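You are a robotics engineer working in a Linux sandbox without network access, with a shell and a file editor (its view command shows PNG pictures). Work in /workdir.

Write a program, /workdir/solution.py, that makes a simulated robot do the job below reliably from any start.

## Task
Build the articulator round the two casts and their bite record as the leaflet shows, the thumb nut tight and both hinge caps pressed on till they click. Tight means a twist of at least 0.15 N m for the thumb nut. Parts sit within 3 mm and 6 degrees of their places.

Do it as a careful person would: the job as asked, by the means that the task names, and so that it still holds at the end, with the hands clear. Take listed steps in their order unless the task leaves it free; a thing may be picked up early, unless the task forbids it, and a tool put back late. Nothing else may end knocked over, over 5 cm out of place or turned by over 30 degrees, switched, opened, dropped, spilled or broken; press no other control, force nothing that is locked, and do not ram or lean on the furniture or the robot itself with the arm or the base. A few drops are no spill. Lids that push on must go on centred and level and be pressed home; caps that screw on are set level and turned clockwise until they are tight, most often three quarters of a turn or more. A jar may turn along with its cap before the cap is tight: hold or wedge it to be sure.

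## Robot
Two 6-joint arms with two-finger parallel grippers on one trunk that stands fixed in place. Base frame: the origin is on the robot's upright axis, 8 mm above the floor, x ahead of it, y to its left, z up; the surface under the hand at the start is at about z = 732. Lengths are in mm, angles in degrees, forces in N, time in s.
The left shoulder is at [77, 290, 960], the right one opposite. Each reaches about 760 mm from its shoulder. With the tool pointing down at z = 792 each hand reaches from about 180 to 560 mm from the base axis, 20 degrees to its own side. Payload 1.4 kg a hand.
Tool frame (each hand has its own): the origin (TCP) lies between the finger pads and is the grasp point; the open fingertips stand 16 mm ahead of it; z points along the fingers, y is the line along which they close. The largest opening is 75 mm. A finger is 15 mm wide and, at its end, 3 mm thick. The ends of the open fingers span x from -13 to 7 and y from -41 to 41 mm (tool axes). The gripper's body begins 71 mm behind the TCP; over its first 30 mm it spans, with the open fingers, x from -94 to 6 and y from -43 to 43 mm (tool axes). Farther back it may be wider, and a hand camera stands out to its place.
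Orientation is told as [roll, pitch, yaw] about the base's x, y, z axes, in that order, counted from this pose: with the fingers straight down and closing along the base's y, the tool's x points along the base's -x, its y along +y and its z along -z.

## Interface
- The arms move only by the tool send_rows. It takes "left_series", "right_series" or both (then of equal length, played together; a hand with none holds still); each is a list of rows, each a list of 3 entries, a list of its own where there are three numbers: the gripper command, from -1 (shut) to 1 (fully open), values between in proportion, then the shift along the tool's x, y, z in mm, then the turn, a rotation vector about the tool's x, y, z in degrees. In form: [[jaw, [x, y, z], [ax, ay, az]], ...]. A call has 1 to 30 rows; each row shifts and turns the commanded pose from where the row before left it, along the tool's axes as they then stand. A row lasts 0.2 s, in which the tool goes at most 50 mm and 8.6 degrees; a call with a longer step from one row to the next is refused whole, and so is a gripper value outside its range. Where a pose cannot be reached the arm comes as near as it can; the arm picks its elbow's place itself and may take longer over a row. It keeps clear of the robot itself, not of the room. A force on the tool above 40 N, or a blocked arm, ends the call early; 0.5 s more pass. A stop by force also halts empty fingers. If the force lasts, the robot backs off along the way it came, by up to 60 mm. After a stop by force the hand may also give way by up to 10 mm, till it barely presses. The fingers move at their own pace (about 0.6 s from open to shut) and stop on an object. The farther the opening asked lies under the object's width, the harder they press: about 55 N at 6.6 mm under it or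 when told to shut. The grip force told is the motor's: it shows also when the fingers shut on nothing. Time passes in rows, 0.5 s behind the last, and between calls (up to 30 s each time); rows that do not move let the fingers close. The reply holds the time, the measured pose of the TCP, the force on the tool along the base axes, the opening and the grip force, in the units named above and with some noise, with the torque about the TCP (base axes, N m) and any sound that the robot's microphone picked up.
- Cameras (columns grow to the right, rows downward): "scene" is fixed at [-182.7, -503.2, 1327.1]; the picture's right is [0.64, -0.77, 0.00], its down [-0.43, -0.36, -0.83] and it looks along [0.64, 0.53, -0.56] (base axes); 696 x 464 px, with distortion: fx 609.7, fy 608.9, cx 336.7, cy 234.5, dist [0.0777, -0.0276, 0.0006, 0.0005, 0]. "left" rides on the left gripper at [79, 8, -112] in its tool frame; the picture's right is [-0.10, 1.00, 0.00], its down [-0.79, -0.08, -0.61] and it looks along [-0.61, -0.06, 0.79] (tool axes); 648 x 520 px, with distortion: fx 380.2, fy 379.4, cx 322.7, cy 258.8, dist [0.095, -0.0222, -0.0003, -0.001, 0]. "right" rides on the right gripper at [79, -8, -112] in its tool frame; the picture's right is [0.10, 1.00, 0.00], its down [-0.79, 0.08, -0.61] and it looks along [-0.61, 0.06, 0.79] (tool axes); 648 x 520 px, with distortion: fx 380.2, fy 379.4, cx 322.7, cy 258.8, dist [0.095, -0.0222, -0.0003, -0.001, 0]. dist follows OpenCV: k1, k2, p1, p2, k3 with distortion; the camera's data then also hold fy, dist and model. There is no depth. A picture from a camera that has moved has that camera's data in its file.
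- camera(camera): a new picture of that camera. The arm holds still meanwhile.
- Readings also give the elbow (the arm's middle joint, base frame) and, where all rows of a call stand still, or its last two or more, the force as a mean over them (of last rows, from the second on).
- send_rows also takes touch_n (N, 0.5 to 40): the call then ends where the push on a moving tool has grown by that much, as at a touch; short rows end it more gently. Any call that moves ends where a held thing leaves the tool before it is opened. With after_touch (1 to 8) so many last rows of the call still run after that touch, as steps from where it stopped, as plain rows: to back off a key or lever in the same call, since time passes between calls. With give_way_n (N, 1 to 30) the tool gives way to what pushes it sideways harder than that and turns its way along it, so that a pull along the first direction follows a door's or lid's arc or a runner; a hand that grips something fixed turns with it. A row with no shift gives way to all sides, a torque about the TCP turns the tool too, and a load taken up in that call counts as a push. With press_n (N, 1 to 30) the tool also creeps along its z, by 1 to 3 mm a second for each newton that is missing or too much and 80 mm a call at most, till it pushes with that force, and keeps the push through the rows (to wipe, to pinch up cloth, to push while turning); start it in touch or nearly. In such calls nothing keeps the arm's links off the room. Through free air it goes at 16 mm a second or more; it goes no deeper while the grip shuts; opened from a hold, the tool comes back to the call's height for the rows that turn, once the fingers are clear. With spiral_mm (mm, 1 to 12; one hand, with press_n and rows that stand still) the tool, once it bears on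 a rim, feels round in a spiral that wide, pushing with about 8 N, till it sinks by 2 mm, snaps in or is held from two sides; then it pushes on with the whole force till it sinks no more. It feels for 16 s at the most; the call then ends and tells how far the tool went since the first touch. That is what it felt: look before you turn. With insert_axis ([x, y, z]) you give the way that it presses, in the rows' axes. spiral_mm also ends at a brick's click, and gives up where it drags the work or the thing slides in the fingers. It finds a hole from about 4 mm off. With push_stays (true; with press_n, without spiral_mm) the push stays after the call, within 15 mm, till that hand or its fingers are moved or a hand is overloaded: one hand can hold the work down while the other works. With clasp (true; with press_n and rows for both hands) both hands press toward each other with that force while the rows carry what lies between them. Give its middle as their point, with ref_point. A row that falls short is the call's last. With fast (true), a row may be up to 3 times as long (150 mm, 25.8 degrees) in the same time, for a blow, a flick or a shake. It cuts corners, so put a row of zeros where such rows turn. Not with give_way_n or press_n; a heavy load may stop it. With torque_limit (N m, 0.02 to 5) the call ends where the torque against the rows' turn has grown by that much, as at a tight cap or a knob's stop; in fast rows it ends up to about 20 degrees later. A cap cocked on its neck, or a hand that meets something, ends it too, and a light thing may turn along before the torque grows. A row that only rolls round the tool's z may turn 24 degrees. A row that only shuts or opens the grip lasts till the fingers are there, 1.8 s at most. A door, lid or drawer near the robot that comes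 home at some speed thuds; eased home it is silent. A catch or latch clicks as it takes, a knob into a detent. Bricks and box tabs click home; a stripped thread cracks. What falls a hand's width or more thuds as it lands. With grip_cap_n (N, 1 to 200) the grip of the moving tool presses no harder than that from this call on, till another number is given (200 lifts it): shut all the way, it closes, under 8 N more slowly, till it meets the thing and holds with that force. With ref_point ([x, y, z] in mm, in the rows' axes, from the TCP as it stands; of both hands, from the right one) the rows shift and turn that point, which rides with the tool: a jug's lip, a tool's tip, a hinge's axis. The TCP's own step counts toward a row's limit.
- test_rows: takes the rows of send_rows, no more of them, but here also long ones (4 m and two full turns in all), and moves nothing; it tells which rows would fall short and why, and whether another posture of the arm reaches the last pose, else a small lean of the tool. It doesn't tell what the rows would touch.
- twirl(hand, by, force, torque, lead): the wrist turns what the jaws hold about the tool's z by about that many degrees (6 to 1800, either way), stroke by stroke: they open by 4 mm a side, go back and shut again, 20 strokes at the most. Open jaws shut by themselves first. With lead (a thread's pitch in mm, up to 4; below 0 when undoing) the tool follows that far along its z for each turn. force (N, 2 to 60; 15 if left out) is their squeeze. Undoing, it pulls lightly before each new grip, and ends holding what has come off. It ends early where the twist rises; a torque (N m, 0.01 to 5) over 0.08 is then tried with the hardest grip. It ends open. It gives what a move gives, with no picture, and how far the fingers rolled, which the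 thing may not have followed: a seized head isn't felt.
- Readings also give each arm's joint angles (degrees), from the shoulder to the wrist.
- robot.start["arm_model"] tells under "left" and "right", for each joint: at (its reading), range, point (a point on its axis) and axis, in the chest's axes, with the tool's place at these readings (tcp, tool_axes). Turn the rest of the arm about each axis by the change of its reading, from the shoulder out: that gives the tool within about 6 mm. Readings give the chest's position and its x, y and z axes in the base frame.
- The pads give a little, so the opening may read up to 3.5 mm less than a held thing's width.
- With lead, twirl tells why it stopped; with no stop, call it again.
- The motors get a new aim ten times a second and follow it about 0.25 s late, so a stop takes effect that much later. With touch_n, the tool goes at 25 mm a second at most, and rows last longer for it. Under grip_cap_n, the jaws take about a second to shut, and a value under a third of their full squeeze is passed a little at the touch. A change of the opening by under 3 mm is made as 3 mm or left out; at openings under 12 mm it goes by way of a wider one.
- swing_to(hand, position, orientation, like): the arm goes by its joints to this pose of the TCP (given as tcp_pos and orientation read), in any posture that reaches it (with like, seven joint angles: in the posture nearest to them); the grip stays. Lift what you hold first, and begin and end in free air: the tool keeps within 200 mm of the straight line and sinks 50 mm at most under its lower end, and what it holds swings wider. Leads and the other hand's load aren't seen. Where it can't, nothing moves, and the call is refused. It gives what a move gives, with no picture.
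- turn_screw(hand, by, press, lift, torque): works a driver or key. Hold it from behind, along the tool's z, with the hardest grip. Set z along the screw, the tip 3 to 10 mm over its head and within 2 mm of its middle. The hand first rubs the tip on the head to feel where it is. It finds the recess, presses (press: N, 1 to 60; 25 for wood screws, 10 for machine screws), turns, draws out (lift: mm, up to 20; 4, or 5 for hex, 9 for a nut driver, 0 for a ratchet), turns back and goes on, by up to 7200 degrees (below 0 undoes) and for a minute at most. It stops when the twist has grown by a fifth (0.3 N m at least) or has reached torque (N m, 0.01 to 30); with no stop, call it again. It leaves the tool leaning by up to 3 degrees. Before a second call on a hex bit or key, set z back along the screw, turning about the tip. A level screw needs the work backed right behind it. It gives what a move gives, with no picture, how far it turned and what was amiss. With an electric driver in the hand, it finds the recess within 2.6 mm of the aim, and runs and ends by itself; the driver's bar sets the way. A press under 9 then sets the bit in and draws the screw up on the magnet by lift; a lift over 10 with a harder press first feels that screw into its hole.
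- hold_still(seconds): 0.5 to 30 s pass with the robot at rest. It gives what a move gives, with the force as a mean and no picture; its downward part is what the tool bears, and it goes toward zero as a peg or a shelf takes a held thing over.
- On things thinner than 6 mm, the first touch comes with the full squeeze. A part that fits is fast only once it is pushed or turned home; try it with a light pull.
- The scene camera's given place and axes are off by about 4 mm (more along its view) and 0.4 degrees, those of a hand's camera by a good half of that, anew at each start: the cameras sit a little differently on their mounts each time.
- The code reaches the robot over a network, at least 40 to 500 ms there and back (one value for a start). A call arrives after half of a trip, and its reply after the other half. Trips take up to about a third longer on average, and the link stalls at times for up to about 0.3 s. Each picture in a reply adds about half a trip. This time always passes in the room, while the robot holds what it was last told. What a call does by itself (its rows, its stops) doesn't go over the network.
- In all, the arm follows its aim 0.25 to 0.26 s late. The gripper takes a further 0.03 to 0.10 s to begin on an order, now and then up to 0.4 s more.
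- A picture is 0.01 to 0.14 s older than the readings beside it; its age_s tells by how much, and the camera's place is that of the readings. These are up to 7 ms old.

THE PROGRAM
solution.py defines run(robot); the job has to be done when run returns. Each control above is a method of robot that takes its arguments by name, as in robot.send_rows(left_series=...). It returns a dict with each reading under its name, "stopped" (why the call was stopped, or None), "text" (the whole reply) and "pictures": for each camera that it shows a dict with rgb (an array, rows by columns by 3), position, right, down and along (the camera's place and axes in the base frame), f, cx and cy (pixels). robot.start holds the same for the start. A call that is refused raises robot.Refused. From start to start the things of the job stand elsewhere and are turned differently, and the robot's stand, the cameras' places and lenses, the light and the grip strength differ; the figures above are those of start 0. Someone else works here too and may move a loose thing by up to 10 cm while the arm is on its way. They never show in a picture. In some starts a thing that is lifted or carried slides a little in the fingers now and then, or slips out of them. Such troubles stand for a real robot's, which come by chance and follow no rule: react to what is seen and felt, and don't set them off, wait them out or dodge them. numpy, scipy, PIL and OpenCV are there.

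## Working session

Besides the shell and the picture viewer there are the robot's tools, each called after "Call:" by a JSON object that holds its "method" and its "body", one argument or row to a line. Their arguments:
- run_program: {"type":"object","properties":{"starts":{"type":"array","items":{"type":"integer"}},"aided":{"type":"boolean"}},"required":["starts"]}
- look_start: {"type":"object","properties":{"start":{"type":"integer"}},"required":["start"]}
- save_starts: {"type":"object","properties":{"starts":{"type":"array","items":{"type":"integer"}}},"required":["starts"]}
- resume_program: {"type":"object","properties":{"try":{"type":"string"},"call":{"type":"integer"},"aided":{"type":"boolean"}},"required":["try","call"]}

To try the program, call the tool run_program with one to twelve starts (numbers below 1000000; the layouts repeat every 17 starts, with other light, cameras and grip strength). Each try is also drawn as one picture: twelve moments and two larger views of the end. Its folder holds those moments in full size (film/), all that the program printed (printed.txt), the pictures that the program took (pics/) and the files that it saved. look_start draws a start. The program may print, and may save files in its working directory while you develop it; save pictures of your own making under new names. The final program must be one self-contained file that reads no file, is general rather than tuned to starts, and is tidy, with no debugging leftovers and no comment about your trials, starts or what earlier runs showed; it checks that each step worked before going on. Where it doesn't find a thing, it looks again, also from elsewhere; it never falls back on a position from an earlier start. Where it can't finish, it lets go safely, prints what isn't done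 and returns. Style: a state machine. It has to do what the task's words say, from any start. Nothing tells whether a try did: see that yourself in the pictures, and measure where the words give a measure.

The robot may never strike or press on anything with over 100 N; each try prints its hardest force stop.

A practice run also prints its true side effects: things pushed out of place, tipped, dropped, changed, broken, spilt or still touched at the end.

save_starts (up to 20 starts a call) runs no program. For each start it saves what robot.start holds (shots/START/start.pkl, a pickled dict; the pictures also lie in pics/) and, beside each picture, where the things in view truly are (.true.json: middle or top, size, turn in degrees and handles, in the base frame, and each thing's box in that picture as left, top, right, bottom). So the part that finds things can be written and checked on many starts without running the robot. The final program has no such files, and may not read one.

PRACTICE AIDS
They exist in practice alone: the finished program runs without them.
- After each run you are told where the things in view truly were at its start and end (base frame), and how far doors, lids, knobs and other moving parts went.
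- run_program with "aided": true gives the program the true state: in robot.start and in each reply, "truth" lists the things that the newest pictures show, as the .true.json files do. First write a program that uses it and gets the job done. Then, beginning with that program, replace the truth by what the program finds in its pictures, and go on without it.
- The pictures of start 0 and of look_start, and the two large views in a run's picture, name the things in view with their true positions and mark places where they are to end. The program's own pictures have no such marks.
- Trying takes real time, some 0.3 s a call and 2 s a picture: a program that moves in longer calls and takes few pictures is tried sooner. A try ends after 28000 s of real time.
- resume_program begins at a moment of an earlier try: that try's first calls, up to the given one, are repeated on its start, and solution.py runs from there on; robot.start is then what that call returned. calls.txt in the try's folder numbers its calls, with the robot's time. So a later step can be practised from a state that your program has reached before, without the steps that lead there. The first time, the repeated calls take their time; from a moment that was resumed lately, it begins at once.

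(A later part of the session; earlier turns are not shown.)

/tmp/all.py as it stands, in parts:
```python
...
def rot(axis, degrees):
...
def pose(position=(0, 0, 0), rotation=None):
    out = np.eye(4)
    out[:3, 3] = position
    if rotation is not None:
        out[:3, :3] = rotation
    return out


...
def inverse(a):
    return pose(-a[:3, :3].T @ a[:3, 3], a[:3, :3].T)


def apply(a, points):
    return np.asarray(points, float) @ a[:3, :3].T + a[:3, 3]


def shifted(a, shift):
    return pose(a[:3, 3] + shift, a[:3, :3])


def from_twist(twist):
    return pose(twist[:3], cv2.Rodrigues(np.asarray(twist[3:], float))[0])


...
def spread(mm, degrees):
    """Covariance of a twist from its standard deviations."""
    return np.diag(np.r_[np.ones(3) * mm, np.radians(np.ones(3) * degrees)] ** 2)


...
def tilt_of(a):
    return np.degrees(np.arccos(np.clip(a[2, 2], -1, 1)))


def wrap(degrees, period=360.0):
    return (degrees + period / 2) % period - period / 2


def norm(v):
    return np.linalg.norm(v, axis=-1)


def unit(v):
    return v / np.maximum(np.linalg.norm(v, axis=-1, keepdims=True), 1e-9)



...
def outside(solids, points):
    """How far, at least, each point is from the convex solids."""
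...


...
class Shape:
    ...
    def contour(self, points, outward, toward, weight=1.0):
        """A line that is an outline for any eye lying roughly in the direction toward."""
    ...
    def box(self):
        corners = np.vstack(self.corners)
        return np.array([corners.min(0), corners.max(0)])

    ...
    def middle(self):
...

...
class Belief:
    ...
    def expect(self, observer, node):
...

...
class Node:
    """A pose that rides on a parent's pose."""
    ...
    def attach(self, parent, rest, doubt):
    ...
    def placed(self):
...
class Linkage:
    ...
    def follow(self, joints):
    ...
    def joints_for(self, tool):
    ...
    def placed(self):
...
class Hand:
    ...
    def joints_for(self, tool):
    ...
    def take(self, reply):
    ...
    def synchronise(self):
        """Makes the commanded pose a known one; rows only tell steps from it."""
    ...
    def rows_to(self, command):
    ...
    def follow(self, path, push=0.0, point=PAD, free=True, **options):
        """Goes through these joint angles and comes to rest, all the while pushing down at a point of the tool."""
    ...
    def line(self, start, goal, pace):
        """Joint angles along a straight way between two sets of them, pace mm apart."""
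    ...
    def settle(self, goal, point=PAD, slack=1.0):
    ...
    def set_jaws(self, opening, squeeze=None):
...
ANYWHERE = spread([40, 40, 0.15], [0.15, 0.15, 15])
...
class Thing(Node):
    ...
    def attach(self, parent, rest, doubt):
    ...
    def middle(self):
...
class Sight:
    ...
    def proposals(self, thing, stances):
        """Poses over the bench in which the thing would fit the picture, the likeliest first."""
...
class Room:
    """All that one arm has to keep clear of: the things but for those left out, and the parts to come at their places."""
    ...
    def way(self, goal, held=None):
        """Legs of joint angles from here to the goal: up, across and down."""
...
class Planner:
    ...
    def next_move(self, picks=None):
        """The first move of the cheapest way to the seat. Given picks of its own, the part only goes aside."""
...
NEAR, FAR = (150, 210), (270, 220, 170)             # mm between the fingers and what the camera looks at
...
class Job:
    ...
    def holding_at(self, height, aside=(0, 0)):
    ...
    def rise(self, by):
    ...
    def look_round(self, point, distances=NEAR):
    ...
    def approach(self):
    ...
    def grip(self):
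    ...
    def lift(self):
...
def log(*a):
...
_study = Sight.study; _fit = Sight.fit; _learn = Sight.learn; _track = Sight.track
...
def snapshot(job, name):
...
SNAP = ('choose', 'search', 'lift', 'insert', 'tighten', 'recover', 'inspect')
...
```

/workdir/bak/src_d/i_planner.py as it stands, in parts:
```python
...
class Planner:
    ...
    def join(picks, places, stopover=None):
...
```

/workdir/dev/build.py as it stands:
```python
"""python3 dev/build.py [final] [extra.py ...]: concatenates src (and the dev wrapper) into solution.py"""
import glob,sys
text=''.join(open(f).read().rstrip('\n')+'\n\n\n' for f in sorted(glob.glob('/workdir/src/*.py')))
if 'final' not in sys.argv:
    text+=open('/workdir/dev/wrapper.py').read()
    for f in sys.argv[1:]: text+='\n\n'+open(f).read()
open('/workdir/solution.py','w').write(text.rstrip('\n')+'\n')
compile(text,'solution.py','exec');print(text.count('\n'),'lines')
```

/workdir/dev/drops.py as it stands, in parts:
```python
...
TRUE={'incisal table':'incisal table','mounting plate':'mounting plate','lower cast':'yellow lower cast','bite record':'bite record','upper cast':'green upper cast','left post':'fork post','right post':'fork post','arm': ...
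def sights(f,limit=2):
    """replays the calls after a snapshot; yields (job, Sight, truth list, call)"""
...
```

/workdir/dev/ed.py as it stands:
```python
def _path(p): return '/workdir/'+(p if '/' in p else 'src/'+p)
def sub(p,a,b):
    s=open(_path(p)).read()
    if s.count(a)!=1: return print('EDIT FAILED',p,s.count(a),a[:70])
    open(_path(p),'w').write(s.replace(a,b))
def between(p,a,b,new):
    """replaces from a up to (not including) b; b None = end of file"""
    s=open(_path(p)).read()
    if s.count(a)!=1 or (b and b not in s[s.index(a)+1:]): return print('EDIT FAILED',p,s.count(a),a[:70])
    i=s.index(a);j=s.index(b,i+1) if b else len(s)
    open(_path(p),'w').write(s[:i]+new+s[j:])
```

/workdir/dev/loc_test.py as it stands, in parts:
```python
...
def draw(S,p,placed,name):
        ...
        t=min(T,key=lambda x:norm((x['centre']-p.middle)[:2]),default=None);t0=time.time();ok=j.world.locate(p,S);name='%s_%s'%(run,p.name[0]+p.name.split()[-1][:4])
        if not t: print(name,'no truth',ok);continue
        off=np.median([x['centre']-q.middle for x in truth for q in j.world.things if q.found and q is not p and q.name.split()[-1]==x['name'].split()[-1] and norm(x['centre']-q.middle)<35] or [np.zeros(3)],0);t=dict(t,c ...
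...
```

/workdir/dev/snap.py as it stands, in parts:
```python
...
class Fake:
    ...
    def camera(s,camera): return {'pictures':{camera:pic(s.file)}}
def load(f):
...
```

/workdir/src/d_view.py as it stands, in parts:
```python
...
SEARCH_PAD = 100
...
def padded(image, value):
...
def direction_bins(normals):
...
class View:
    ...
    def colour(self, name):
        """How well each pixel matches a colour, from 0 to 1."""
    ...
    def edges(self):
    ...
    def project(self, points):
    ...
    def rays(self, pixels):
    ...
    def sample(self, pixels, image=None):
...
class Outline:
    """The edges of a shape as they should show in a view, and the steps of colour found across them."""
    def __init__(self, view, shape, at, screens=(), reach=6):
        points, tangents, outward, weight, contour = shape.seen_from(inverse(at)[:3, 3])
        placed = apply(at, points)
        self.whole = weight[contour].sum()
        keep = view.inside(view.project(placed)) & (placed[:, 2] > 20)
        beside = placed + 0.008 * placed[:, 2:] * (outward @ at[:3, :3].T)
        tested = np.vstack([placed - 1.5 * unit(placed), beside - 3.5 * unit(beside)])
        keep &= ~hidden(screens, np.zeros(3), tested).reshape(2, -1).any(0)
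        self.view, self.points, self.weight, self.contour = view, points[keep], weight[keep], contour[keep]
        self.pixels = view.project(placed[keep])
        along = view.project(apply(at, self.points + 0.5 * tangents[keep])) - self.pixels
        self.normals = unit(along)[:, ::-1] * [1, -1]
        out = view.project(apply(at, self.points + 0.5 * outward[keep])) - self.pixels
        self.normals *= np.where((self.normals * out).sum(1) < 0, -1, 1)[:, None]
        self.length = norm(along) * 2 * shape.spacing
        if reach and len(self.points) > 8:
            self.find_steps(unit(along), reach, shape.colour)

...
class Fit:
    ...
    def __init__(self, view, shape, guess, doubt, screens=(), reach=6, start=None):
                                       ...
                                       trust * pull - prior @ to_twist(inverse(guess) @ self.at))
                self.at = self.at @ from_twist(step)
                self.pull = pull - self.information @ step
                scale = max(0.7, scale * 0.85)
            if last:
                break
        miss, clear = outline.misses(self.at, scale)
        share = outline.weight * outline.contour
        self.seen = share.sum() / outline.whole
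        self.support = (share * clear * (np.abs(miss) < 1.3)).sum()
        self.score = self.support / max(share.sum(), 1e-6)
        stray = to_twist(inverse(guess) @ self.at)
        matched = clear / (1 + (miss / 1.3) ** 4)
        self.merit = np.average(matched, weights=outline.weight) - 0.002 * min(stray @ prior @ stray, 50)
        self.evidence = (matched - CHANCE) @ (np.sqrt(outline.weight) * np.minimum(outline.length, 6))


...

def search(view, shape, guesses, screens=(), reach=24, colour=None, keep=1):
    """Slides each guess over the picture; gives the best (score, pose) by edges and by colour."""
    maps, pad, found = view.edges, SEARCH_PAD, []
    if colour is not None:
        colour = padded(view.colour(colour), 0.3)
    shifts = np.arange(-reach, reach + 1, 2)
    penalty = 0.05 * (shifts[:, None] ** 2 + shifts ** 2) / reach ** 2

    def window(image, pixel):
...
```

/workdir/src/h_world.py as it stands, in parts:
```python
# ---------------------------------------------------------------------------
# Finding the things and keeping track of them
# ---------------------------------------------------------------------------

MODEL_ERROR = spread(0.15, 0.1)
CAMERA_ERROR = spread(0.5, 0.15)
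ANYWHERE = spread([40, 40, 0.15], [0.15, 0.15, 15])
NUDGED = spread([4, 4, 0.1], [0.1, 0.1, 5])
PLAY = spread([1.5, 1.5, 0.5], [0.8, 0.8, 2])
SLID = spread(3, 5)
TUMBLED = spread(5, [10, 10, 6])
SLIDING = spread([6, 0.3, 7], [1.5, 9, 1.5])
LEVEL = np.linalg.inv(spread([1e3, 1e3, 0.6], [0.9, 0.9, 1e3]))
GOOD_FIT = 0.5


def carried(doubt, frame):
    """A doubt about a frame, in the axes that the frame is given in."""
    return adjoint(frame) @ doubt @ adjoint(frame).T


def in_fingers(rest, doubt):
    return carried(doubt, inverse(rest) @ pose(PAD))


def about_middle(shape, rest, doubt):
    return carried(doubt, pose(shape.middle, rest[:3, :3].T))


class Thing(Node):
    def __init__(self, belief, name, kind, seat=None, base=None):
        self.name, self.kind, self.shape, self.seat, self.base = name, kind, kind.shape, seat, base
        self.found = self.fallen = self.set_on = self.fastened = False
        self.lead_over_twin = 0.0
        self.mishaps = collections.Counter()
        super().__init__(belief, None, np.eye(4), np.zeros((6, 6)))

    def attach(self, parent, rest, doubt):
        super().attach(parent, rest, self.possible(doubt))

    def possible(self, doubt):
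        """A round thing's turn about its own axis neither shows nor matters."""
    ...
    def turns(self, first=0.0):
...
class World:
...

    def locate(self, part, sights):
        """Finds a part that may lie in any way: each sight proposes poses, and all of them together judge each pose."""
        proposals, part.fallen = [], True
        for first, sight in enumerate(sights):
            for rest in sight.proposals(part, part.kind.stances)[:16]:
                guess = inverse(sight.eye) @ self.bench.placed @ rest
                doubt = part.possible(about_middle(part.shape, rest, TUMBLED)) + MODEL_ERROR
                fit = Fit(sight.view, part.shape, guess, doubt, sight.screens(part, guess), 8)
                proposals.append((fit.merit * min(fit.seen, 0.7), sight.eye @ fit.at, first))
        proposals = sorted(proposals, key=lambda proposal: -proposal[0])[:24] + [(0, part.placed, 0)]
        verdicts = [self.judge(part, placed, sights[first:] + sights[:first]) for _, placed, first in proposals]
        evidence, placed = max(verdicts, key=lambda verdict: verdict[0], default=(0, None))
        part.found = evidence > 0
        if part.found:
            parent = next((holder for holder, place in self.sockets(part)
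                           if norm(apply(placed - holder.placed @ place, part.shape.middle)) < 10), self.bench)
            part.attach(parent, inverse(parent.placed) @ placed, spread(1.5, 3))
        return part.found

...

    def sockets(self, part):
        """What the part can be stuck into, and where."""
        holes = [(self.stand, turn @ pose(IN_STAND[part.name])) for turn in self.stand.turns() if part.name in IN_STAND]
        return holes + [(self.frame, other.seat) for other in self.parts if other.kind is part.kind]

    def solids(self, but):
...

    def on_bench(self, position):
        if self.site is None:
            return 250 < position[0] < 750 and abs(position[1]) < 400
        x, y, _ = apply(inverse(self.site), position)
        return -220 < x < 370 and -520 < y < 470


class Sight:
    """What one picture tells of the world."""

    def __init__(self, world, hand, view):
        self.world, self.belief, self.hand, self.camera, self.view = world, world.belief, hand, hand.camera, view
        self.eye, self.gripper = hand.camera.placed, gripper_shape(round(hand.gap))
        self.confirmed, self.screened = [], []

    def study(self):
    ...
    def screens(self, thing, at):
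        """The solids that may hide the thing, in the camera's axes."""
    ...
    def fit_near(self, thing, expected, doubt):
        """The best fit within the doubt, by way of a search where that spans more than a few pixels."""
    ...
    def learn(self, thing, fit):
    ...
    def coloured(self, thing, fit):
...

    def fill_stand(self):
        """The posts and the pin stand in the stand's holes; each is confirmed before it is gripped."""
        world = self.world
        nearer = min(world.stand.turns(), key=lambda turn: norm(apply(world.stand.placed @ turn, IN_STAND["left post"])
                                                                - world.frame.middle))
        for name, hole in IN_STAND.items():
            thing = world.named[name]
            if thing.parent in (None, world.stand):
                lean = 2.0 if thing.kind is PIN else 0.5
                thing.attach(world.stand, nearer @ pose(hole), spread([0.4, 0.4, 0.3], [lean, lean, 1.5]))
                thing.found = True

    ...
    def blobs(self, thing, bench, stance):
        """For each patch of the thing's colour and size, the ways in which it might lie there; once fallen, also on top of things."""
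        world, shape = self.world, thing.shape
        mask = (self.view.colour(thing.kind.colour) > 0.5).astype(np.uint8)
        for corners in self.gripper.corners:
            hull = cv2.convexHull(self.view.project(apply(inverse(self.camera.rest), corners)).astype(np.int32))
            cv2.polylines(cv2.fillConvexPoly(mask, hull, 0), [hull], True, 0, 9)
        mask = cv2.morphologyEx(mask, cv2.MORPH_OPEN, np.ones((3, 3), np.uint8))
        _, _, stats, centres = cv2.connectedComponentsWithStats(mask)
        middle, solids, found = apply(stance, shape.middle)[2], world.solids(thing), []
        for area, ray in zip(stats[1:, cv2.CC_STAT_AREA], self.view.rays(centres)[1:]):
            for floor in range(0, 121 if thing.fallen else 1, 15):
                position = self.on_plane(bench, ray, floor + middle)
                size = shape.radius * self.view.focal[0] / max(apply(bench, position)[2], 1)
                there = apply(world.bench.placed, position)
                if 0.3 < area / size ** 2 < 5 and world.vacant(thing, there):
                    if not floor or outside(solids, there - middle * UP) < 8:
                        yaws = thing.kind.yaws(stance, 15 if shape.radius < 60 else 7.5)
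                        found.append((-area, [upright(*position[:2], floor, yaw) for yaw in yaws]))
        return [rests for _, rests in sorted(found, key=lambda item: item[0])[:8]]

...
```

```bash
cd /workdir && cat > dev/story.sh <<'EOF'
#!/bin/bash
# story.sh run [pattern]: compact list of plans, searches and setbacks
grep -E "^(SEARCH|TURN_BACK|DRAW)|SETBACK|  now |cost [0-9]" /workdir/runs/$1/log.txt | sed -E 's/Grip\(width=([0-9]+).*yaw=([0-9.]+), cost=[0-9.]+\)/w\1 y\2/; s/ t=[0-9]+ cpu/ cpu/; s/SETBACK Setback/!!/; s/ +/ /g' | cut -c1-90 | uniq -c | sed -E 's/^ +1 //' | tr '\n' '|'; echo
EOF
chmod +x dev/story.sh; for s in 20 24 26 28; do echo "== $s"; dev/story.sh 028_start$s; done
```

```text
== 20
 incisal table left w30 y0.0 tilt 12 cost 0.1 | !!('slip')|SEARCH incisal table #53 cpu=12| now True [502.75 170. 754.07] tilt 91| incisal table left w30 y0.0 tilt 78 cost 17.3 stopover| !!('the hand has met something')| incisal table left w30 y0.0 tilt -78 cost 18.2 stopover| !!('the fingers do not get round it')| incisal table left w30 y0.0 tilt 66 cost 12.8 stopover| incisal table left w30 y0.0 tilt 36 cost 0.6 | mounting plate left w54 y0.0 tilt 24 cost 0.9 | !!('slip')|SEARCH mounting plate #183 cpu=49| now True [499.07 59.63 770.56] tilt 8| mounting plate left w54 y0.0 tilt 24 cost 0.6 | lower cast left w58 y0.0 tilt 24 cost 0.7 | !!('slip')|SEARCH lower cast #251 cpu=65| now True [486.53 246.03 760.13] tilt 180| lower cast left w58 y0.0 tilt 168 cost 17.2 stopover| lower cast left w58 y0.0 tilt 102 cost 10.0 stopover| lower cast left w58 y0.0 tilt 54 cost 3.2 | bite record left w48 y270 tilt 36 cost 4.1 | upper cast left w58 y0.0 tilt 24 cost 1.2 | left post left w18 y0.0 tilt 44 cost 5.5 | right post right w18 y0.0 tilt 36 cost 3.8 | !!('slip')|SEARCH right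 post #507 cpu=139| now True [630.9 -32.62 746.73] tilt 88| incisal pin left w18 y0.0 tilt 54 cost 10.9 stopover| !!('slip')|SEARCH incisal pin #537 cpu=153| now True [ 638.49 -121.93 745.74] tilt 89|      5  !!('no grasp takes it to its seat')|SEARCH right post #573 cpu=175| now True [653.82 -32.68 732.37] tilt 88|      5  !!('no grasp takes it to its seat')|
== 24
 incisal table left w30 y0.0 tilt 0 cost 0.0 | !!('slip')|SEARCH incisal table #54 cpu=10| now True [347.9 203.1 750.03] tilt 91| incisal table left w30 y0.0 tilt -66 cost 7.6 stopover| incisal table left w30 y0.0 tilt -24 cost 1.4 | mounting plate left w54 y0.0 tilt 12 cost 0.3 | lower cast left w57 y270 tilt 0 cost 1.5 | !!('slip')|SEARCH lower cast #191 cpu=29| now True [317.42 44.96 753.67] tilt 0| lower cast left w57 y270 tilt 0 cost 1.5 | bite record left w48 y270 tilt 0 cost 0.6 | !!('slip')|SEARCH bite record #252 cpu=52| now True [353.5 372.89 740.16] tilt 0| bite record left w48 y270 tilt 0 cost 0.7 | upper cast left w58 y180.0 tilt 36 cost 9.5 stopover| !!('slip')|SEARCH upper cast #319 cpu=64| now True [312.89 270.73 763.95] tilt 90| upper cast left w58 y180.0 tilt 44 cost 10.7 stopover| !!('it is no longer there')| upper cast left w58 y180.0 tilt 49 cost 10.9 stopover| !!('it is no longer there')| upper cast left w58 y180.0 tilt 54 cost 11.2 stopover| upper cast left w58 y180.0 tilt 54 cost 11.3 stopover| !!('it is no longer there')|SEARCH upper cast #355 cpu=122| now True [314.21 271.59 762.62] tilt 90| upper cast left w57 y270 tilt 44 cost 5.0 | left post right w18 y0.0 tilt 36 cost 7.9 stopover| left post left w18 y0.0 tilt 36 cost 2.0 | right post right w18 y0.0 tilt 36 cost 1.5 | arm right w26 y0.0 tilt 36 cost 1.8 | !!('slip')|SEARCH arm #549 cpu=164| now True [652.17 197.85 714.84] tilt 29|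      3  !!('no grasp takes it to its seat')|SEARCH arm #572 cpu=194| now True [654.27 200.08 710.99] tilt 30|      2  !!('no grasp takes it to its seat')|SEARCH arm #588 cpu=205| now True [664.25 206.14 705.14] tilt 31| !!('no grasp takes it to its seat')|SEARCH arm #601 cpu=215| now True [665.14 -90.86 714.44] tilt 31|      4  !!('no grasp takes it to its seat')|
== 26
 incisal table left w30 y0.0 tilt 0 cost 0.0 | mounting plate left w54 y0.0 tilt 0 cost 0.4 | mounting plate left w54 y0.0 tilt -12 cost 0.3 | lower cast left w58 y0.0 tilt 0 cost 1.3 | !!('slip')|SEARCH lower cast #124 cpu=20| now True [404.79 189.02 756.23] tilt 0| lower cast left w58 y0.0 tilt 24 cost 0.9 | bite record left w48 y270 tilt 0 cost 0.7 | !!('slip')|SEARCH bite record #198 cpu=46| now True [301.86 248.93 743.45] tilt 1| bite record left w48 y270 tilt 0 cost 0.3 | upper cast left w58 y0.0 tilt 0 cost 0.1 | left post right w18 y0.0 tilt 24 cost 5.7 stopover| !!('slip')|SEARCH left post #312 cpu=67| now False [431.21 -87.66 877.85] tilt 1|SEARCH left post #464 cpu=203| now False [431.31 -87.74 877.44] tilt 1|SEARCH left post #607 cpu=339| now True [ 757.63 -399.88 739.08] tilt 75| !!('no grasp takes it to its seat')|SEARCH left post #653 cpu=390| now False [ 757.63 -399.88 738.64] tilt 75|
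== 28
 incisal table left w30 y0.0 tilt 0 cost 0.0 | mounting plate left w54 y0.0 tilt 0 cost 0.1 | mounting plate left w54 y0.0 tilt 0 cost 0.4 | mounting plate left w54 y0.0 tilt 0 cost 0.1 | !!('slip')|SEARCH mounting plate #105 cpu=18| now True [299.6 266.23 746.05] tilt 0| mounting plate left w54 y0.0 tilt 0 cost 0.1 | !!('stopped: stopped in row 7 (left hand): the held thing left the tool; the commanded po|SEARCH mounting plate #131 cpu=25| now True [306.83 264.79 746.32] tilt 0| mounting plate left w54 y0.0 tilt 0 cost 0.1 | lower cast left w58 y0.0 tilt 0 cost 1.3 | !!('slip')|SEARCH lower cast #200 cpu=36| now True [385.12 433.97 754.71] tilt 1| lower cast left w58 y0.0 tilt 0 cost 1.1 | !!('stopped: stopped in row 6 (left hand): the held thing left the tool; the commanded po|SEARCH lower cast #228 cpu=48| now True [333.53 522.01 757.51] tilt 180| lower cast left w58 y0.0 tilt 168 cost 16.7 stopover| lower cast left w58 y0.0 tilt 156 cost 16.3 stopover| lower cast left w58 y0.0 tilt 114 cost 10.9 stopover| lower cast left w58 y0.0 tilt 49 cost 6.3 | bite record left w59 y0.0 tilt 0 cost 1.0 | !!('slip')|SEARCH bite record #386 cpu=132| now True [311.22 315.06 742.02] tilt 1| bite record left w59 y0.0 tilt 0 cost 1.1 | upper cast left w57 y270 tilt 0 cost 2.4 | !!('slip')|SEARCH upper cast #465 cpu=143| now True [410.42 482.53 767.21] tilt 1| upper cast left w57 y270 tilt 0 cost 2.6 | left post left w18 y0.0 tilt 36 cost 1.6 | right post right w18 y0.0 tilt 44 cost 5.1 | !!('slip')|SEARCH right post #565 cpu=165| now True [523.72 137.9 746.07] tilt 88|     10  !!('no grasp takes it to its seat')|
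```

```bash
cd /workdir && cat > dev/x_drop.py <<'EOF'
# data harness: drops the metal parts on their way and takes the search's first views
import random
def choose(self):
    w=self.world;rng=random.Random(int(w.frame.middle[0]*1000))
    for name in ('left post','arm','incisal pin','right post'):
        part=self.part=w.named[name]
        try:
            self.move=Planner(w,part).next_move()
            if not self.move: continue
            self.approach();self.grip();self.lift();hand=self.hand
            path=np.vstack(Room(w,hand,[part]).way(hand.joints_for(self.holding_at(self.mouth+15)),part));path=path[:rng.randint(2,len(path))]
            if len(path)>6: hand.follow(path[:-5])
            rows=[r for q in list(path[-5:])+[path[-1]]*2 for r in hand.rows_to(q+hand.load)]
            for r in rows[-4:]: r[0]=2*min(hand.gap+5,75)/75-1
            hand.take(self.robot.send_rows(**{hand.name+'_series':rows}));hand.opening=hand.gap
            part.attach(w.bench,inverse(w.bench.placed)@part.placed,ANYWHERE);part.found=False;part.fallen=True
            self.rise(30);snapshot(self,'search')
            for _ in self.look_round(np.r_[part.middle[:2],w.bench.placed[2,3]],FAR): pass
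        except (Setback,self.robot.Refused) as e:
            print(part.name,e,end='; ')
            if self.held: part.attach(w.bench,inverse(w.bench.placed)@part.placed,ANYWHERE);part.found=False;part.fallen=True
            self.hand.synchronise();self.hand.set_jaws(75);self.rise(40)
Job.choose=choose;SNAP=()
EOF
python3 dev/build.py dev/x_drop.py
```

```text
2541 lines
```

Call:
{"method": "run_program", "body": {
  "starts": [18,21,23,27,29],
  "aided": true
}}

```text
start 18: the program ran to its end; ended at 339 s after 144 calls; force stops 0; side effects: none; picture: runs/029_start18/film.png
truly, at the start (base frame, mm): incisal table middle [300.0, -17.0, 744.0], turned -88.0 degrees; mounting plate middle [465.0, 201.0, 743.0], turned -85.0 degrees; yellow lower cast middle [465.0, 368.0, 753.0], turned -159.0 degrees; bite record middle [553.0, 265.0, 739.0], turned -99.0 degrees; green upper cast middle [390.0, 241.0, 764.0], turned 94.0 degrees; fork post middle [568.0, -138.0, 800.0], turned -101.0 degrees; fork post middle [548.0, -236.0, 800.0], turned -101.0 degrees; articulator arm middle [428.0, -171.0, 740.0], turned 179.0 degrees; incisal pin middle [558.0, -189.0, 796.0], turned -101.0 degrees; hinge cap middle [302.0, -140.0, 741.0], turned -120.0 degrees; hinge cap middle [473.0, -391.0, 741.0], turned 164.0 degrees; thumb nut middle [369.0, -351.0, 740.0], turned 25.0 degrees; post stand middle [558.0, -187.0, 748.0], turned -101.0 degrees; model molar middle [375.0, 644.0, 763.0], turned -90.0 degrees; model tongue middle [453.0, 552.0, 755.0], turned -90.0 degrees; articulator frame middle [462.0, 57.0, 747.0], turned -90.0 degrees
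truly, at the end (base frame, mm): mounting plate middle [474.0, 204.0, 750.0], turned -101.0 degrees; yellow lower cast middle [465.0, 368.0, 753.0], turned -159.0 degrees; bite record middle [553.0, 265.0, 739.0], turned -99.0 degrees; green upper cast middle [390.0, 241.0, 764.0], turned 94.0 degrees; fork post middle [582.0, -82.0, 760.0], turned 79.0 degrees; fork post middle [440.0, -92.0, 742.0], turned -24.0 degrees; articulator arm middle [382.0, 171.0, 743.0], turned -123.0 degrees; incisal pin middle [368.0, 109.0, 744.0], turned 60.0 degrees; hinge cap middle [302.0, -140.0, 741.0], turned -120.0 degrees; hinge cap middle [473.0, -391.0, 741.0], turned 164.0 degrees; thumb nut middle [369.0, -351.0, 740.0], turned 25.0 degrees; articulator frame middle [462.0, 57.0, 747.0], turned -90.0 degrees; post stand middle [556.0, -187.0, 748.0], turned -101.0 degrees; disinfectant spray bottle middle [585.0, -593.0, 1016.0], turned -90.0 degrees; articulator leaflet middle [712.0, 58.0, 866.0], turned -90.0 degrees
calls 144 pics 44 clock 338 cpu 17

start 21: the program ran to its end; ended at 324 s after 147 calls; force stops 0; side effects: none; picture: runs/029_start21/film.png
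truly, at the start (base frame, mm): incisal table middle [659.0, 384.0, 760.0], turned 149.0 degrees; mounting plate middle [490.0, 428.0, 759.0], turned 76.0 degrees; yellow lower cast middle [530.0, 248.0, 769.0], turned 56.0 degrees; bite record middle [337.0, 382.0, 754.0], turned -79.0 degrees; green upper cast middle [356.0, 252.0, 779.0], turned -41.0 degrees; fork post middle [546.0, -159.0, 816.0], turned -80.0 degrees; fork post middle [564.0, -258.0, 816.0], turned -80.0 degrees; articulator arm middle [382.0, -86.0, 755.0], turned -65.0 degrees; incisal pin middle [556.0, -210.0, 811.0], turned -80.0 degrees; hinge cap middle [696.0, -281.0, 756.0], turned -157.0 degrees; hinge cap middle [421.0, -312.0, 756.0], turned 104.0 degrees; thumb nut middle [538.0, -66.0, 756.0], turned -169.0 degrees; articulator frame middle [450.0, 104.0, 763.0], turned -91.0 degrees; disinfectant spray bottle middle [563.0, -548.0, 1031.0], turned -91.0 degrees; disinfectant spray bottle trigger middle [563.0, -517.0, 1099.0], turned to -0.0 degrees (shut 0.0, open 20.0); articulator leaflet middle [698.0, 107.0, 882.0], turned -91.0 degrees
truly, at the end (base frame, mm): incisal table middle [659.0, 384.0, 760.0], turned 149.0 degrees; mounting plate middle [490.0, 428.0, 759.0], turned 76.0 degrees; yellow lower cast middle [530.0, 248.0, 769.0], turned 56.0 degrees; bite record middle [337.0, 382.0, 754.0], turned -79.0 degrees; green upper cast middle [356.0, 252.0, 779.0], turned -41.0 degrees; fork post middle [489.0, -93.0, 758.0], turned 152.0 degrees; fork post middle [516.0, -10.0, 773.0], turned -91.0 degrees; articulator arm middle [375.0, -79.0, 755.0], turned -63.0 degrees; incisal pin middle [298.0, -80.0, 762.0], turned -120.0 degrees; hinge cap middle [696.0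, -281.0, 756.0], turned -157.0 degrees; hinge cap middle [421.0, -312.0, 756.0], turned 104.0 degrees; thumb nut middle [538.0, -66.0, 756.0], turned -169.0 degrees; articulator frame middle [450.0, 104.0, 763.0], turned -91.0 degrees; disinfectant spray bottle trigger middle [563.0, -517.0, 1099.0], turned to -0.0 degrees (shut 0.0, open 20.0); disinfectant spray bottle middle [563.0, -548.0, 1031.0], turned -91.0 degrees; articulator leaflet middle [698.0, 107.0, 882.0], turned -91.0 degrees
truly, parts that move: disinfectant spray bottle trigger turns from 0 (shut) to 20 (open) degrees: -0 at the start, -0 to -0 on the way, -0 at the end
calls 147 pics 44 clock 324 cpu 21

start 23: the program ran to its end; ended at 336 s after 144 calls; force stops 0; side effects: none; picture: runs/029_start23/film.png
truly, at the start (base frame, mm): incisal table middle [397.0, 318.0, 753.0], turned 95.0 degrees; mounting plate middle [310.0, 147.0, 752.0], turned -172.0 degrees; yellow lower cast middle [481.0, 201.0, 762.0], turned 135.0 degrees; bite record middle [291.0, 63.0, 748.0], turned 100.0 degrees; green upper cast middle [582.0, 293.0, 773.0], turned -25.0 degrees; fork post middle [538.0, -212.0, 809.0], turned -91.0 degrees; fork post middle [536.0, -312.0, 809.0], turned -91.0 degrees; articulator arm middle [401.0, -176.0, 748.0], turned -109.0 degrees; incisal pin middle [538.0, -264.0, 805.0], turned -91.0 degrees; hinge cap middle [683.0, -315.0, 750.0], turned 109.0 degrees; hinge cap middle [662.0, -397.0, 750.0], turned -138.0 degrees; thumb nut middle [309.0, -40.0, 749.0], turned 18.0 degrees; articulator frame middle [430.0, 2.0, 756.0], turned -90.0 degrees; disinfectant spray bottle middle [547.0, -648.0, 1025.0], turned -90.0 degrees; disinfectant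 spray bottle trigger middle [548.0, -618.0, 1093.0], turned to -0.0 degrees (shut 0.0, open 20.0); articulator leaflet middle [681.0, 1.0, 875.0], turned -90.0 degrees
truly, at the end (base frame, mm): incisal table middle [397.0, 318.0, 753.0], turned 95.0 degrees; mounting plate middle [310.0, 147.0, 752.0], turned -172.0 degrees; yellow lower cast middle [481.0, 201.0, 762.0], turned 135.0 degrees; bite record middle [291.0, 63.0, 748.0], turned 100.0 degrees; green upper cast middle [583.0, 292.0, 773.0], turned -26.0 degrees; fork post middle [565.0, -69.0, 777.0], turned -104.0 degrees; fork post middle [390.0, -194.0, 753.0], turned 91.0 degrees; articulator arm middle [500.0, 286.0, 769.0], turned -94.0 degrees; incisal pin middle [453.0, -258.0, 749.0], turned 168.0 degrees; hinge cap middle [683.0, -315.0, 750.0], turned 109.0 degrees; hinge cap middle [662.0, -397.0, 750.0], turned -138.0 degrees; articulator frame middle [430.0, 3.0, 756.0], turned -90.0 degrees; disinfectant spray bottle trigger middle [548.0, -618.0, 1093.0], turned to -0.0 degrees (shut 0.0, open 20.0); post stand middle [534.0, -262.0, 757.0], turned -90.0 degrees; disinfectant spray bottle middle [547.0, -648.0, 1025.0], turned -90.0 degrees; articulator leaflet middle [684.0, 1.0, 875.0], turned -90.0 degrees
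truly, parts that move: disinfectant spray bottle trigger turns from 0 (shut) to 20 (open) degrees: -0 at the start, -0 to -0 on the way, -0 at the end
calls 144 pics 44 clock 336 cpu 19

start 27: the program ran to its end; ended at 325 s after 150 calls; force stops 0; side effects: none; picture: runs/029_start27/film.png
truly, at the start (base frame, mm): incisal table middle [409.0, 375.0, 756.0], turned 55.0 degrees; mounting plate middle [412.0, 283.0, 755.0], turned -72.0 degrees; yellow lower cast middle [335.0, 398.0, 764.0], turned 14.0 degrees; bite record middle [490.0, 406.0, 750.0], turned -119.0 degrees; green upper cast middle [511.0, 295.0, 775.0], turned -60.0 degrees; fork post middle [619.0, -122.0, 812.0], turned -79.0 degrees; fork post middle [639.0, -220.0, 812.0], turned -79.0 degrees; articulator arm middle [495.0, -87.0, 751.0], turned -85.0 degrees; incisal pin middle [630.0, -172.0, 807.0], turned -79.0 degrees; hinge cap middle [328.0, -54.0, 752.0], turned 97.0 degrees; hinge cap middle [356.0, -5.0, 752.0], turned 156.0 degrees; thumb nut middle [294.0, 259.0, 752.0], turned 48.0 degrees; disinfectant spray bottle middle [581.0, -513.0, 1027.0], turned -89.0 degrees; disinfectant spray bottle trigger middle [581.0, -483.0, 1095.0], turned to -0.0 degrees (shut 0.0, open 20.0); articulator frame middle [453.0, 136.0, 759.0], turned -89.0 degrees
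truly, at the end (base frame, mm): incisal table middle [409.0, 375.0, 756.0], turned 55.0 degrees; mounting plate middle [412.0, 283.0, 755.0], turned -72.0 degrees; yellow lower cast middle [335.0, 398.0, 764.0], turned 14.0 degrees; bite record middle [490.0, 406.0, 750.0], turned -119.0 degrees; green upper cast middle [511.0, 295.0, 775.0], turned -60.0 degrees; fork post middle [466.0, 57.0, 756.0], turned -109.0 degrees; fork post middle [715.0, -185.0, 754.0], turned -15.0 degrees; articulator arm middle [482.0, -74.0, 751.0], turned -85.0 degrees; incisal pin middle [458.0, -47.0, 759.0], turned -180.0 degrees; hinge cap middle [328.0, -54.0, 752.0], turned 97.0 degrees; hinge cap middle [356.0, -5.0, 752.0], turned 156.0 degrees; thumb nut middle [294.0, 259.0, 752.0], turned 48.0 degrees; post stand middle [623.0, -172.0, 760.0], turned -78.0 degrees; disinfectant spray bottle trigger middle [581.0, -483.0, 1095.0], turned to -0.0 degrees (shut 0.0, open 20.0); disinfectant spray bottle middle [581.0, -513.0, 1027.0], turned -89.0 degrees; articulator frame middle [453.0, 136.0, 759.0], turned -89.0 degrees
truly, parts that move: disinfectant spray bottle trigger turns from 0 (shut) to 20 (open) degrees: -0 at the start, -0 to -0 on the way, -0 at the end
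calls 150 pics 44 clock 325 cpu 19

start 29: the program ran to its end; ended at 316 s after 144 calls; force stops 0; side effects: none; picture: runs/029_start29/film.png
truly, at the start (base frame, mm): incisal table middle [402.0, 303.0, 746.0], turned -173.0 degrees; mounting plate middle [459.0, 401.0, 745.0], turned 118.0 degrees; yellow lower cast middle [504.0, 500.0, 755.0], turned -90.0 degrees; bite record middle [351.0, 474.0, 741.0], turned -178.0 degrees; green upper cast middle [466.0, 275.0, 766.0], turned -2.0 degrees; fork post middle [575.0, -133.0, 802.0], turned -95.0 degrees; fork post middle [566.0, -232.0, 802.0], turned -95.0 degrees; articulator arm middle [422.0, -56.0, 742.0], turned -99.0 degrees; incisal pin middle [571.0, -184.0, 798.0], turned -95.0 degrees; hinge cap middle [359.0, -295.0, 743.0], turned -71.0 degrees; hinge cap middle [291.0, 32.0, 743.0], turned 130.0 degrees; thumb nut middle [294.0, -93.0, 742.0], turned 138.0 degrees; articulator frame middle [443.0, 149.0, 749.0], turned -93.0 degrees; articulator leaflet middle [664.0, 204.0, 868.0], turned -97.0 degrees; post stand middle [571.0, -182.0, 750.0], turned -95.0 degrees; model tongue middle [464.0, 644.0, 757.0], turned -93.0 degrees
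truly, at the end (base frame, mm): incisal table middle [402.0, 303.0, 746.0], turned -173.0 degrees; mounting plate middle [459.0, 401.0, 745.0], turned 118.0 degrees; yellow lower cast middle [504.0, 500.0, 755.0], turned -90.0 degrees; bite record middle [351.0, 474.0, 741.0], turned -178.0 degrees; green upper cast middle [466.0, 289.0, 766.0], turned -5.0 degrees; fork post middle [512.0, 8.0, 744.0], turned -70.0 degrees; fork post middle [433.0, 94.0, 758.0], turned -91.0 degrees; articulator arm middle [462.0, 239.0, 754.0], turned -84.0 degrees; incisal pin middle [566.0, -167.0, 798.0], turned -141.0 degrees; hinge cap middle [291.0, 32.0, 743.0], turned 130.0 degrees; thumb nut middle [294.0, -93.0, 742.0], turned 138.0 degrees; disinfectant spray bottle middle [527.0, -507.0, 1018.0], turned -93.0 degrees; articulator frame middle [443.0, 149.0, 749.0], turned -93.0 degrees; articulator leaflet middle [664.0, 204.0, 868.0], turned -97.0 degrees; post stand middle [566.0, -171.0, 750.0], turned -96.0 degrees
truly, parts that move: disinfectant spray bottle trigger turns from 0 (shut) to 20 (open) degrees: -0 at the start, -0 to -0 on the way, -0 at the end
calls 144 pics 44 clock 316 cpu 22
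```

```bash
cd /workdir && cp -r src bak/src_e && cat > /tmp/e.py <<'EOF'
from ed import *
V='d_view.py';W='h_world.py'
between(V,'def search(view',None,'''def slide_scores(view, outline, reach, colour):
    """How well the outline matches the picture's edges and colour, slid up to reach pixels each way in steps of two."""
    def window(image, pixel):
        x, y = pixel
        return image[y - reach:y + reach + 1:2, x - reach:x + reach + 1:2]

    chosen = np.flatnonzero(outline.contour)
    chosen = chosen[::max(1, len(chosen) // 90)]
    pixels, normals, weight = outline.pixels[chosen] + SEARCH_PAD, outline.normals[chosen], outline.weight[chosen]
    on, inner, outer = (np.round(pixels + k * normals).astype(int) for k in (0, -3, 3))
    score = sum(w * window(view.edges[b], p) for w, b, p in zip(weight, direction_bins(normals), on))
    if colour:
        match = padded(view.colour(colour), 0.3)
        score = 0.5 * score + sum(w * (0.5 * window(match, a) - 0.25 * window(match, b)) for w, a, b in zip(weight, inner, outer))
    return score / weight.sum()


def search(view, shape, guesses, screens=(), reach=24, colour=None, keep=1):
    """Slides each guess over the picture; gives the best (score, pose)."""
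    shifts, found = np.arange(-reach, reach + 1, 2), []
    penalty = 0.05 * (shifts[:, None] ** 2 + shifts ** 2) / reach ** 2
    for guess in guesses:
        outline = Outline(view, shape, guess, screens, None)
        if outline.contour.sum() >= 10:
            score = slide_scores(view, outline, reach, colour) - penalty
            row, column = np.unravel_index(np.argmax(score), score.shape)
            middle = outline.pixels[outline.contour].mean(0)
            before, after = view.rays([middle, middle + [shifts[column], shifts[row]]])
            found.append((float(score[row, column]), from_twist(np.r_[0, 0, 0, np.cross(before, after)]) @ guess))
    return sorted(found, key=lambda item: -item[0])[:keep]
''')
between(W,'    def locate(self','    def sockets(self','''    def settle(self, part, placed):
        """Takes a part that has fallen to be where it was found."""
        parent = next((holder for holder, place in self.sockets(part)
                       if norm(apply(placed - holder.placed @ place, part.kind.lead) * [1, 1, 0.4]) < 8
                       and tilt_of(placed) < 20), self.bench)
        part.attach(parent, inverse(parent.placed) @ placed, spread(1.5, 2))
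        part.found = True

''')
open('/workdir/src/hh_hunt.py','w').write('''# ---------------------------------------------------------------------------
# Finding a part that has fallen, and may lie or lean in any way
# ---------------------------------------------------------------------------

QUARTER_TURNS = Rotation.create_group("O").as_matrix()


def best_of(scored, count):
    return [item for _, item in sorted(scored, key=lambda pair: -pair[0])[:count]]


def along(direction):
    """A rotation that takes z into the direction."""
    x, y, z = direction
    return rot("z", np.degrees(np.arctan2(y, x))) @ rot("y", np.degrees(np.arctan2(np.hypot(x, y), z)))


class Hunt:
    """Patches of colour or straight edges propose poses of the part, and all the sights together judge them."""

    def __init__(self, world, part, sights):
        self.world, self.part, self.shape, self.sights = world, part, part.shape, sights
        self.solids = world.solids(part) + [np.array([[0, 0, 1, -world.bench.placed[2, 3]]])]

    def find(self):
        guesses = self.by_colour() if self.part.kind.colour else self.by_edges()
        return self.best(best_of(map(self.slide, guesses), 24))

    def confirm(self, placed):
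        """The best of the pose and all those that differ from it by quarter turns."""
        middle = pose(self.shape.middle)
        return self.best([placed] + best_of((self.slide(placed @ middle @ pose(rotation=turn) @ inverse(middle))
                                             for turn in QUARTER_TURNS), 12))

    def best(self, guesses):
        evidence, placed = max(map(self.judge, guesses), key=lambda verdict: verdict[0], default=(0, None))
        return placed if evidence > 0 else None

    def by_colour(self):
        return [self.world.bench.placed @ rest for sight in self.sights
                for rest in sight.proposals(self.part, self.part.kind.stances)[:20]]

    def by_edges(self):
        lengthwise = along(np.eye(3)[np.argmax(self.shape.box[1] - self.shape.box[0])]).T
        rolls = np.arange(0, min(self.part.kind.period, 180), 22.5)
        return [pose((a + b) / 2, along(way) @ rot("z", roll) @ lengthwise) @ pose(-self.shape.middle)
                for a, b in self.lines() for way in (a - b, b - a) for roll in rolls]

    def lines(self):
        """The ends of the straight edges in space that the sights agree on best."""
        strokes, lines = {sight: sight.strokes() for sight in self.sights}, np.zeros((0, 2, 3))
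        for one, other in itertools.permutations(self.sights, 2):
            normals = np.cross(strokes[other][:, 0], strokes[other][:, 1])
            depths = normals @ (other.eye - one.eye)[:3, 3] / (strokes[one] @ normals.T + 1e-12)
            ends = one.eye[:3, 3] + depths.transpose(2, 0, 1)[..., None] * strokes[one]
            lines = np.vstack([lines, ends.reshape(-1, 2, 3)])
        lengths, lowest = norm(lines[:, 0] - lines[:, 1]), lines[..., 2].min(1)
        lines = lines[(lengths > 30) & (lengths < 2 * self.shape.radius) & self.world.on_bench(lines.mean(1))]
        clear = outside(self.solids, np.linspace(lines[:, 0], lines[:, 1], 6)).min(0)
        lines = lines[(clear > -4) & (clear < 45)]
        points = np.linspace(lines[:, 0], lines[:, 1], 14)[1:-1]
        scores = sum(sight.support(points) for sight in self.sights) * norm(lines[:, 0] - lines[:, 1]) ** 0.3
        for _ in range(min(30, len(lines))):
            a, b = line = lines[np.argmax(scores)]
            yield line
            alike = np.abs(unit(lines[:, 0] - lines[:, 1]) @ unit(a - b)) > 0.998
            scores[alike & (norm(lines.mean(1) - line.mean(0)) < 14)] = -np.inf

    def slide(self, placed):
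        """The shift of a pose that suits all the sights best: its score, and the pose."""
        shifts = np.mgrid[-20:21:2, -20:21:2, -20:21:2].reshape(3, -1).T
        middle, total = apply(placed, self.shape.middle), np.zeros(len(shifts))
        for sight in self.sights:
            view, back = sight.view, inverse(sight.eye)
            outline = Outline(view, self.shape, back @ placed, sight.screens(self.part, back @ placed), None)
            if outline.contour.sum() >= 10:
                pixels = view.project(apply(back, middle + np.eye(4, 3)))
                scores = slide_scores(view, outline, 60, self.part.kind.colour).astype(np.float32)
                total += outline.seen * (view.sample(30 + shifts[None] @ (pixels[:3] - pixels[3]) / 2, scores)[0] - 0.3)
        return total.max(), shifted(placed, shifts[np.argmax(total)])

    def judge(self, placed):
        """Fits a pose to all the sights; gives how strongly they speak for it, and the pose."""
        part, belief = self.part, Belief()
        node = Node(belief, None, placed, part.possible(about_middle(self.shape, placed, TUMBLED)))
        eyes = {sight: Node(belief, None, sight.eye, CAMERA_ERROR) for sight in self.sights}
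        merits = {sight: sight.fit_near(part, inverse(sight.eye) @ placed, 4 * MODEL_ERROR).evidence for sight in eyes}
        for sight in sorted(eyes, key=merits.get, reverse=True):
            fit = sight.fit_near(part, *belief.expect(eyes[sight], node))
            if fit.seen > 0.25 and fit.score > 0.4:
                belief.learn(eyes[sight], node, fit.at, fit.information, fit.pull, 25 * MODEL_ERROR)
        fits = [sight.fit_near(part, inverse(sight.eye) @ node.placed, 9 * MODEL_ERROR) for sight in eyes]
        witnesses = sum(fit.seen for sight, fit in zip(eyes, fits) if fit.score > 0.55 and sight.coloured(part, fit))
        self.info = witnesses, [(round(f.score, 2), round(f.seen, 2)) for f in fits], outside(self.solids, apply(node.placed, self.shape.skin)).min()
        borne = -5 < outside(self.solids, apply(node.placed, self.shape.skin)).min() < 25
        return (witnesses > 1.1 and borne) * sum(fit.evidence for fit in fits), node.placed
''')
sub('hh_hunt.py','lengths, lowest = norm(lines[:, 0] - lines[:, 1]), lines[..., 2].min(1)','lengths = norm(lines[:, 0] - lines[:, 1])')
sub(V,'''        self.whole = weight[contour].sum()
''','')
sub(V,'''        self.pixels = view.project(placed[keep])''','''        self.seen = weight[contour & keep].sum() / weight[contour].sum()
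        self.pixels = view.project(placed[keep])''')
sub(V,'self.seen = share.sum() / outline.whole','self.seen = outline.seen')
between(W,'    def on_bench(self','class Sight','''    def on_bench(self, positions):
        if self.site is None:
            return (np.abs(positions[..., :2] - [500, 0]) < [250, 400]).all(-1)
        return (np.abs(apply(inverse(self.site), positions)[..., :2] - [75, -25]) < [295, 495]).all(-1)


''')
sub(W,'''    def fill_stand(self):''','''    def strokes(self):
        """The rays to both ends of each straight edge in the picture that belongs to nothing known."""
        view, known = self.view, self.gripper_mask()
        for thing in self.world.things:
            if thing.found and thing is not self.world.leaflet:
                at = inverse(self.eye) @ thing.placed
                outline = Outline(view, thing.shape, at, self.screens(thing, at), None)
                half = outline.normals[:, ::-1] * [1, -1] * outline.length[:, None] / 2
                cv2.polylines(known, np.stack([outline.pixels - half, outline.pixels + half], 1).round().astype(np.int32), False, 1, 4)
        ends = cv2.createLineSegmentDetector().detect(cv2.cvtColor(view.rgb, cv2.COLOR_RGB2GRAY))[0].reshape(-1, 2, 2)
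        explained = view.sample(np.linspace(ends[:, 0], ends[:, 1], 12), known).mean(0) > 0.7
        return view.rays(ends).reshape(-1, 2, 3)[(norm(ends[:, 0] - ends[:, 1]) > 20) & ~explained] @ self.eye[:3, :3].T

    def support(self, points):
        """How clearly the picture shows an edge along each column of points."""
        pixels = self.view.project(apply(inverse(self.eye), points))
        bins = direction_bins((pixels[-1] - pixels[0])[:, ::-1] * [1, -1])
        x, y = np.clip(pixels.round().astype(int), -1, [self.view.width, self.view.height]).T + SEARCH_PAD
        return np.array(self.view.edges)[bins[:, None], y, x].mean(1)

    def gripper_mask(self):
        mask = np.zeros(self.view.rgb.shape[:2], np.uint8)
        for corners in self.gripper.corners:
            hull = cv2.convexHull(self.view.project(apply(inverse(self.camera.rest), corners)).astype(np.int32))
            cv2.polylines(cv2.fillConvexPoly(mask, hull, 1), [hull], True, 1, 9)
        return mask

    def fill_stand(self):''')
between(W,'''        mask = (self.view.colour(thing.kind.colour) > 0.5)''','''        mask = cv2.morphologyEx''','''        mask = (self.view.colour(thing.kind.colour) > 0.5) * (1 - self.gripper_mask())
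''')
EOF
dev/py /tmp/e.py; cat > dev/hunt_test.py <<'EOF'
"""hunt_test.py runs... [only=name]: Hunt.find on the search snapshots"""
from drops import *
from loc_test import draw
import snap
only=[a[5:] for a in sys.argv if a.startswith('only=')]
for d in [a for a in sys.argv[1:] if '=' not in a]:
    done=set()
    for f in sorted(glob.glob(f'/workdir/{d}/s*_search.pkl')):
        p=load(f).part
        if p.name in done or only and not any(o in p.name for o in only): continue
        done.add(p.name);S=[];T=[]
        for j,s,truth,n in sights(f,4):
            p=j.part;p.fallen=True;s.fits={};s.learned={};snap._study(s);S.append(s);T+=truth
        w=j.world;t0=time.time();H=Hunt(w,p,S);at=H.find();name='%s_%s'%(d[5:8]+d[14:],p.name[0]+p.name.split()[-1][:4])
        off=np.median([x['centre']-q.middle for x in T for q in w.things if q.found and q.name.split()[-1]==x['name'].split()[-1] and norm(x['centre']-q.middle)<35] or [np.zeros(3)],0)
        mid=p.middle if at is None else apply(at,p.shape.middle)
        t=min([x for x in T if x['name']==TRUE[p.name] and not any(q.found and norm(q.middle+off-x['centre'])<14 for q in w.parts)],key=lambda x:norm(x['centre']-off-mid),default=None)
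        if at is not None: ev=H.judge(at)[0]
        if not t: print(name,'no truth',at is not None);continue
        good=at is not None and norm(mid+off-t['centre'])<16 and abs(wrap(tilt_of(at)-t['tilt'],360))*(abs(180-tilt_of(at)-t['tilt'])>6 or not p.kind.reversible)<6
        print(name,'OK' if good else 'BAD','t%d'%t['tilt'],*(((mid+off-t['centre']).round(),'t%.0f ev%.0f'%(tilt_of(at),ev),' '.join('%d/%d'%(100*a,100*b) for a,b in H.info[1]),'%.0f'%H.info[2]) if at is not None else ()),'%.0fs'%(time.time()-t0),flush=True)
        p.found=at is not None;draw(S,p,at if p.found else pose(t['centre']-off-p.shape.middle),name)
EOF
rm -f /tmp/rp/loc_*; (dev/py hunt_test.py runs/029_start{18,21,23} > /tmp/a.txt 2>&1 & dev/py hunt_test.py runs/029_start{27,29} runs/028_start* only=post only=pin only=arm > /tmp/b.txt 2>&1; wait; cat /tmp/a.txt /tmp/b.txt | cut -c1-160 | tail -32)
```

```text
02918_lpost OK t111 [ 0. -2. -1.] t111 ev506 83/98 75/97 92/100 82/98 -1 13s
02918_aarm OK t8 [ 2.  1. -0.] t7 ev1436 79/100 88/100 87/99 93/98 -0 30s
02918_ipin OK t92 [ 1.  1. -0.] t91 ev463 93/97 88/91 93/100 93/99 -0 6s
02918_rpost OK t111 [ 0. -3. -0.] t111 ev488 82/99 77/97 88/100 84/99 -1 11s
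02921_lpost OK t90 [-10.  -1.  -2.] t90 ev175 73/100 53/83 43/100 70/100 -0 11s
02921_aarm OK t0 [-2.  1.  1.] t1 ev811 84/100 69/100 56/100 52/100 -1 22s
02921_ipin OK t96 [-2.  0.  1.] t95 ev381 77/100 79/100 87/100 76/100 -0 5s
02921_rpost OK t71 [-1. -0. -1.] t71 ev543 83/100 80/100 83/92 77/99 -2 14s
02923_lpost OK t61 [ 2. -1. -2.] t61 ev379 81/90 83/96 82/95 63/89 -3 13s
02923_aarm OK t16 [ 1.  1. -0.] t16 ev1428 92/100 90/100 77/100 83/95 0 28s
02923_ipin OK t87 [ 0. -1.  2.] t88 ev371 77/100 90/100 84/100 90/100 1 5s
02923_rpost OK t61 [ 2. -0. -3.] t61 ev463 88/91 81/96 86/95 95/86 -3 11s
02927_lpost OK t90 [ 1. -1. -2.] t90 ev510 67/100 90/100 62/96 80/100 -2 13s
02927_aarm BAD t0 [140.  79.   2.] t179 ev216 62/56 69/60 70/65 55/66 -1 21s
02927_ipin OK t95 [ 1. -1. -3.] t92 ev301 72/100 79/100 83/100 81/100 0 5s
02927_rpost BAD t90 [-65. 180.  63.] t90 ev234 59/94 0/0 65/71 75/63 -1 11s
02929_lpost BAD t90 [87. 70. 51.] t74 ev97 71/48 63/52 65/59 76/45 -1 12s
02929_aarm OK t20 [-1. -1. -0.] t160 ev911 87/72 77/90 86/93 88/98 1 28s
02929_ipin BAD t5 [ 48. 192.  68.] t30 ev236 88/72 47/94 55/55 63/98 1 4s
02929_rpost OK t104 [ 2. -0. -1.] t104 ev713 91/100 95/100 73/97 91/100 -1 15s
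02820_rpost BAD t22 [171.  15.  81.] t99 ev17 85/60 39/55 36/31 81/67 -0 11s
02820_ipin BAD t87 [ 62. -72.  47.] t155 ev144 48/41 69/68 79/68 68/78 -2 4s
02824_aarm OK t75 [0. 2. 0.] t110 ev295 61/75 90/90 37/71 69/69 -4 28s
02826_lpost OK t0 [ 2. -1. -2.] t0 ev468 90/99 83/100 82/98 82/98 -1 15s
02828_rpost OK t0 [ 1. -0. -0.] t0 ev473 88/100 79/100 87/100 87/100 0 13s
```

```bash
cd /tmp/rp && python3 /workdir/dev/mont.py /tmp/m5.png 2 0.72 loc_02921_lpost.png loc_02927_aarm.png loc_02927_rpost.png loc_02929_lpost.png loc_02929_ipin.png loc_02820_rpost.png loc_02820_ipin.png loc_02824_aarm.png
```

```text
(no output)
```

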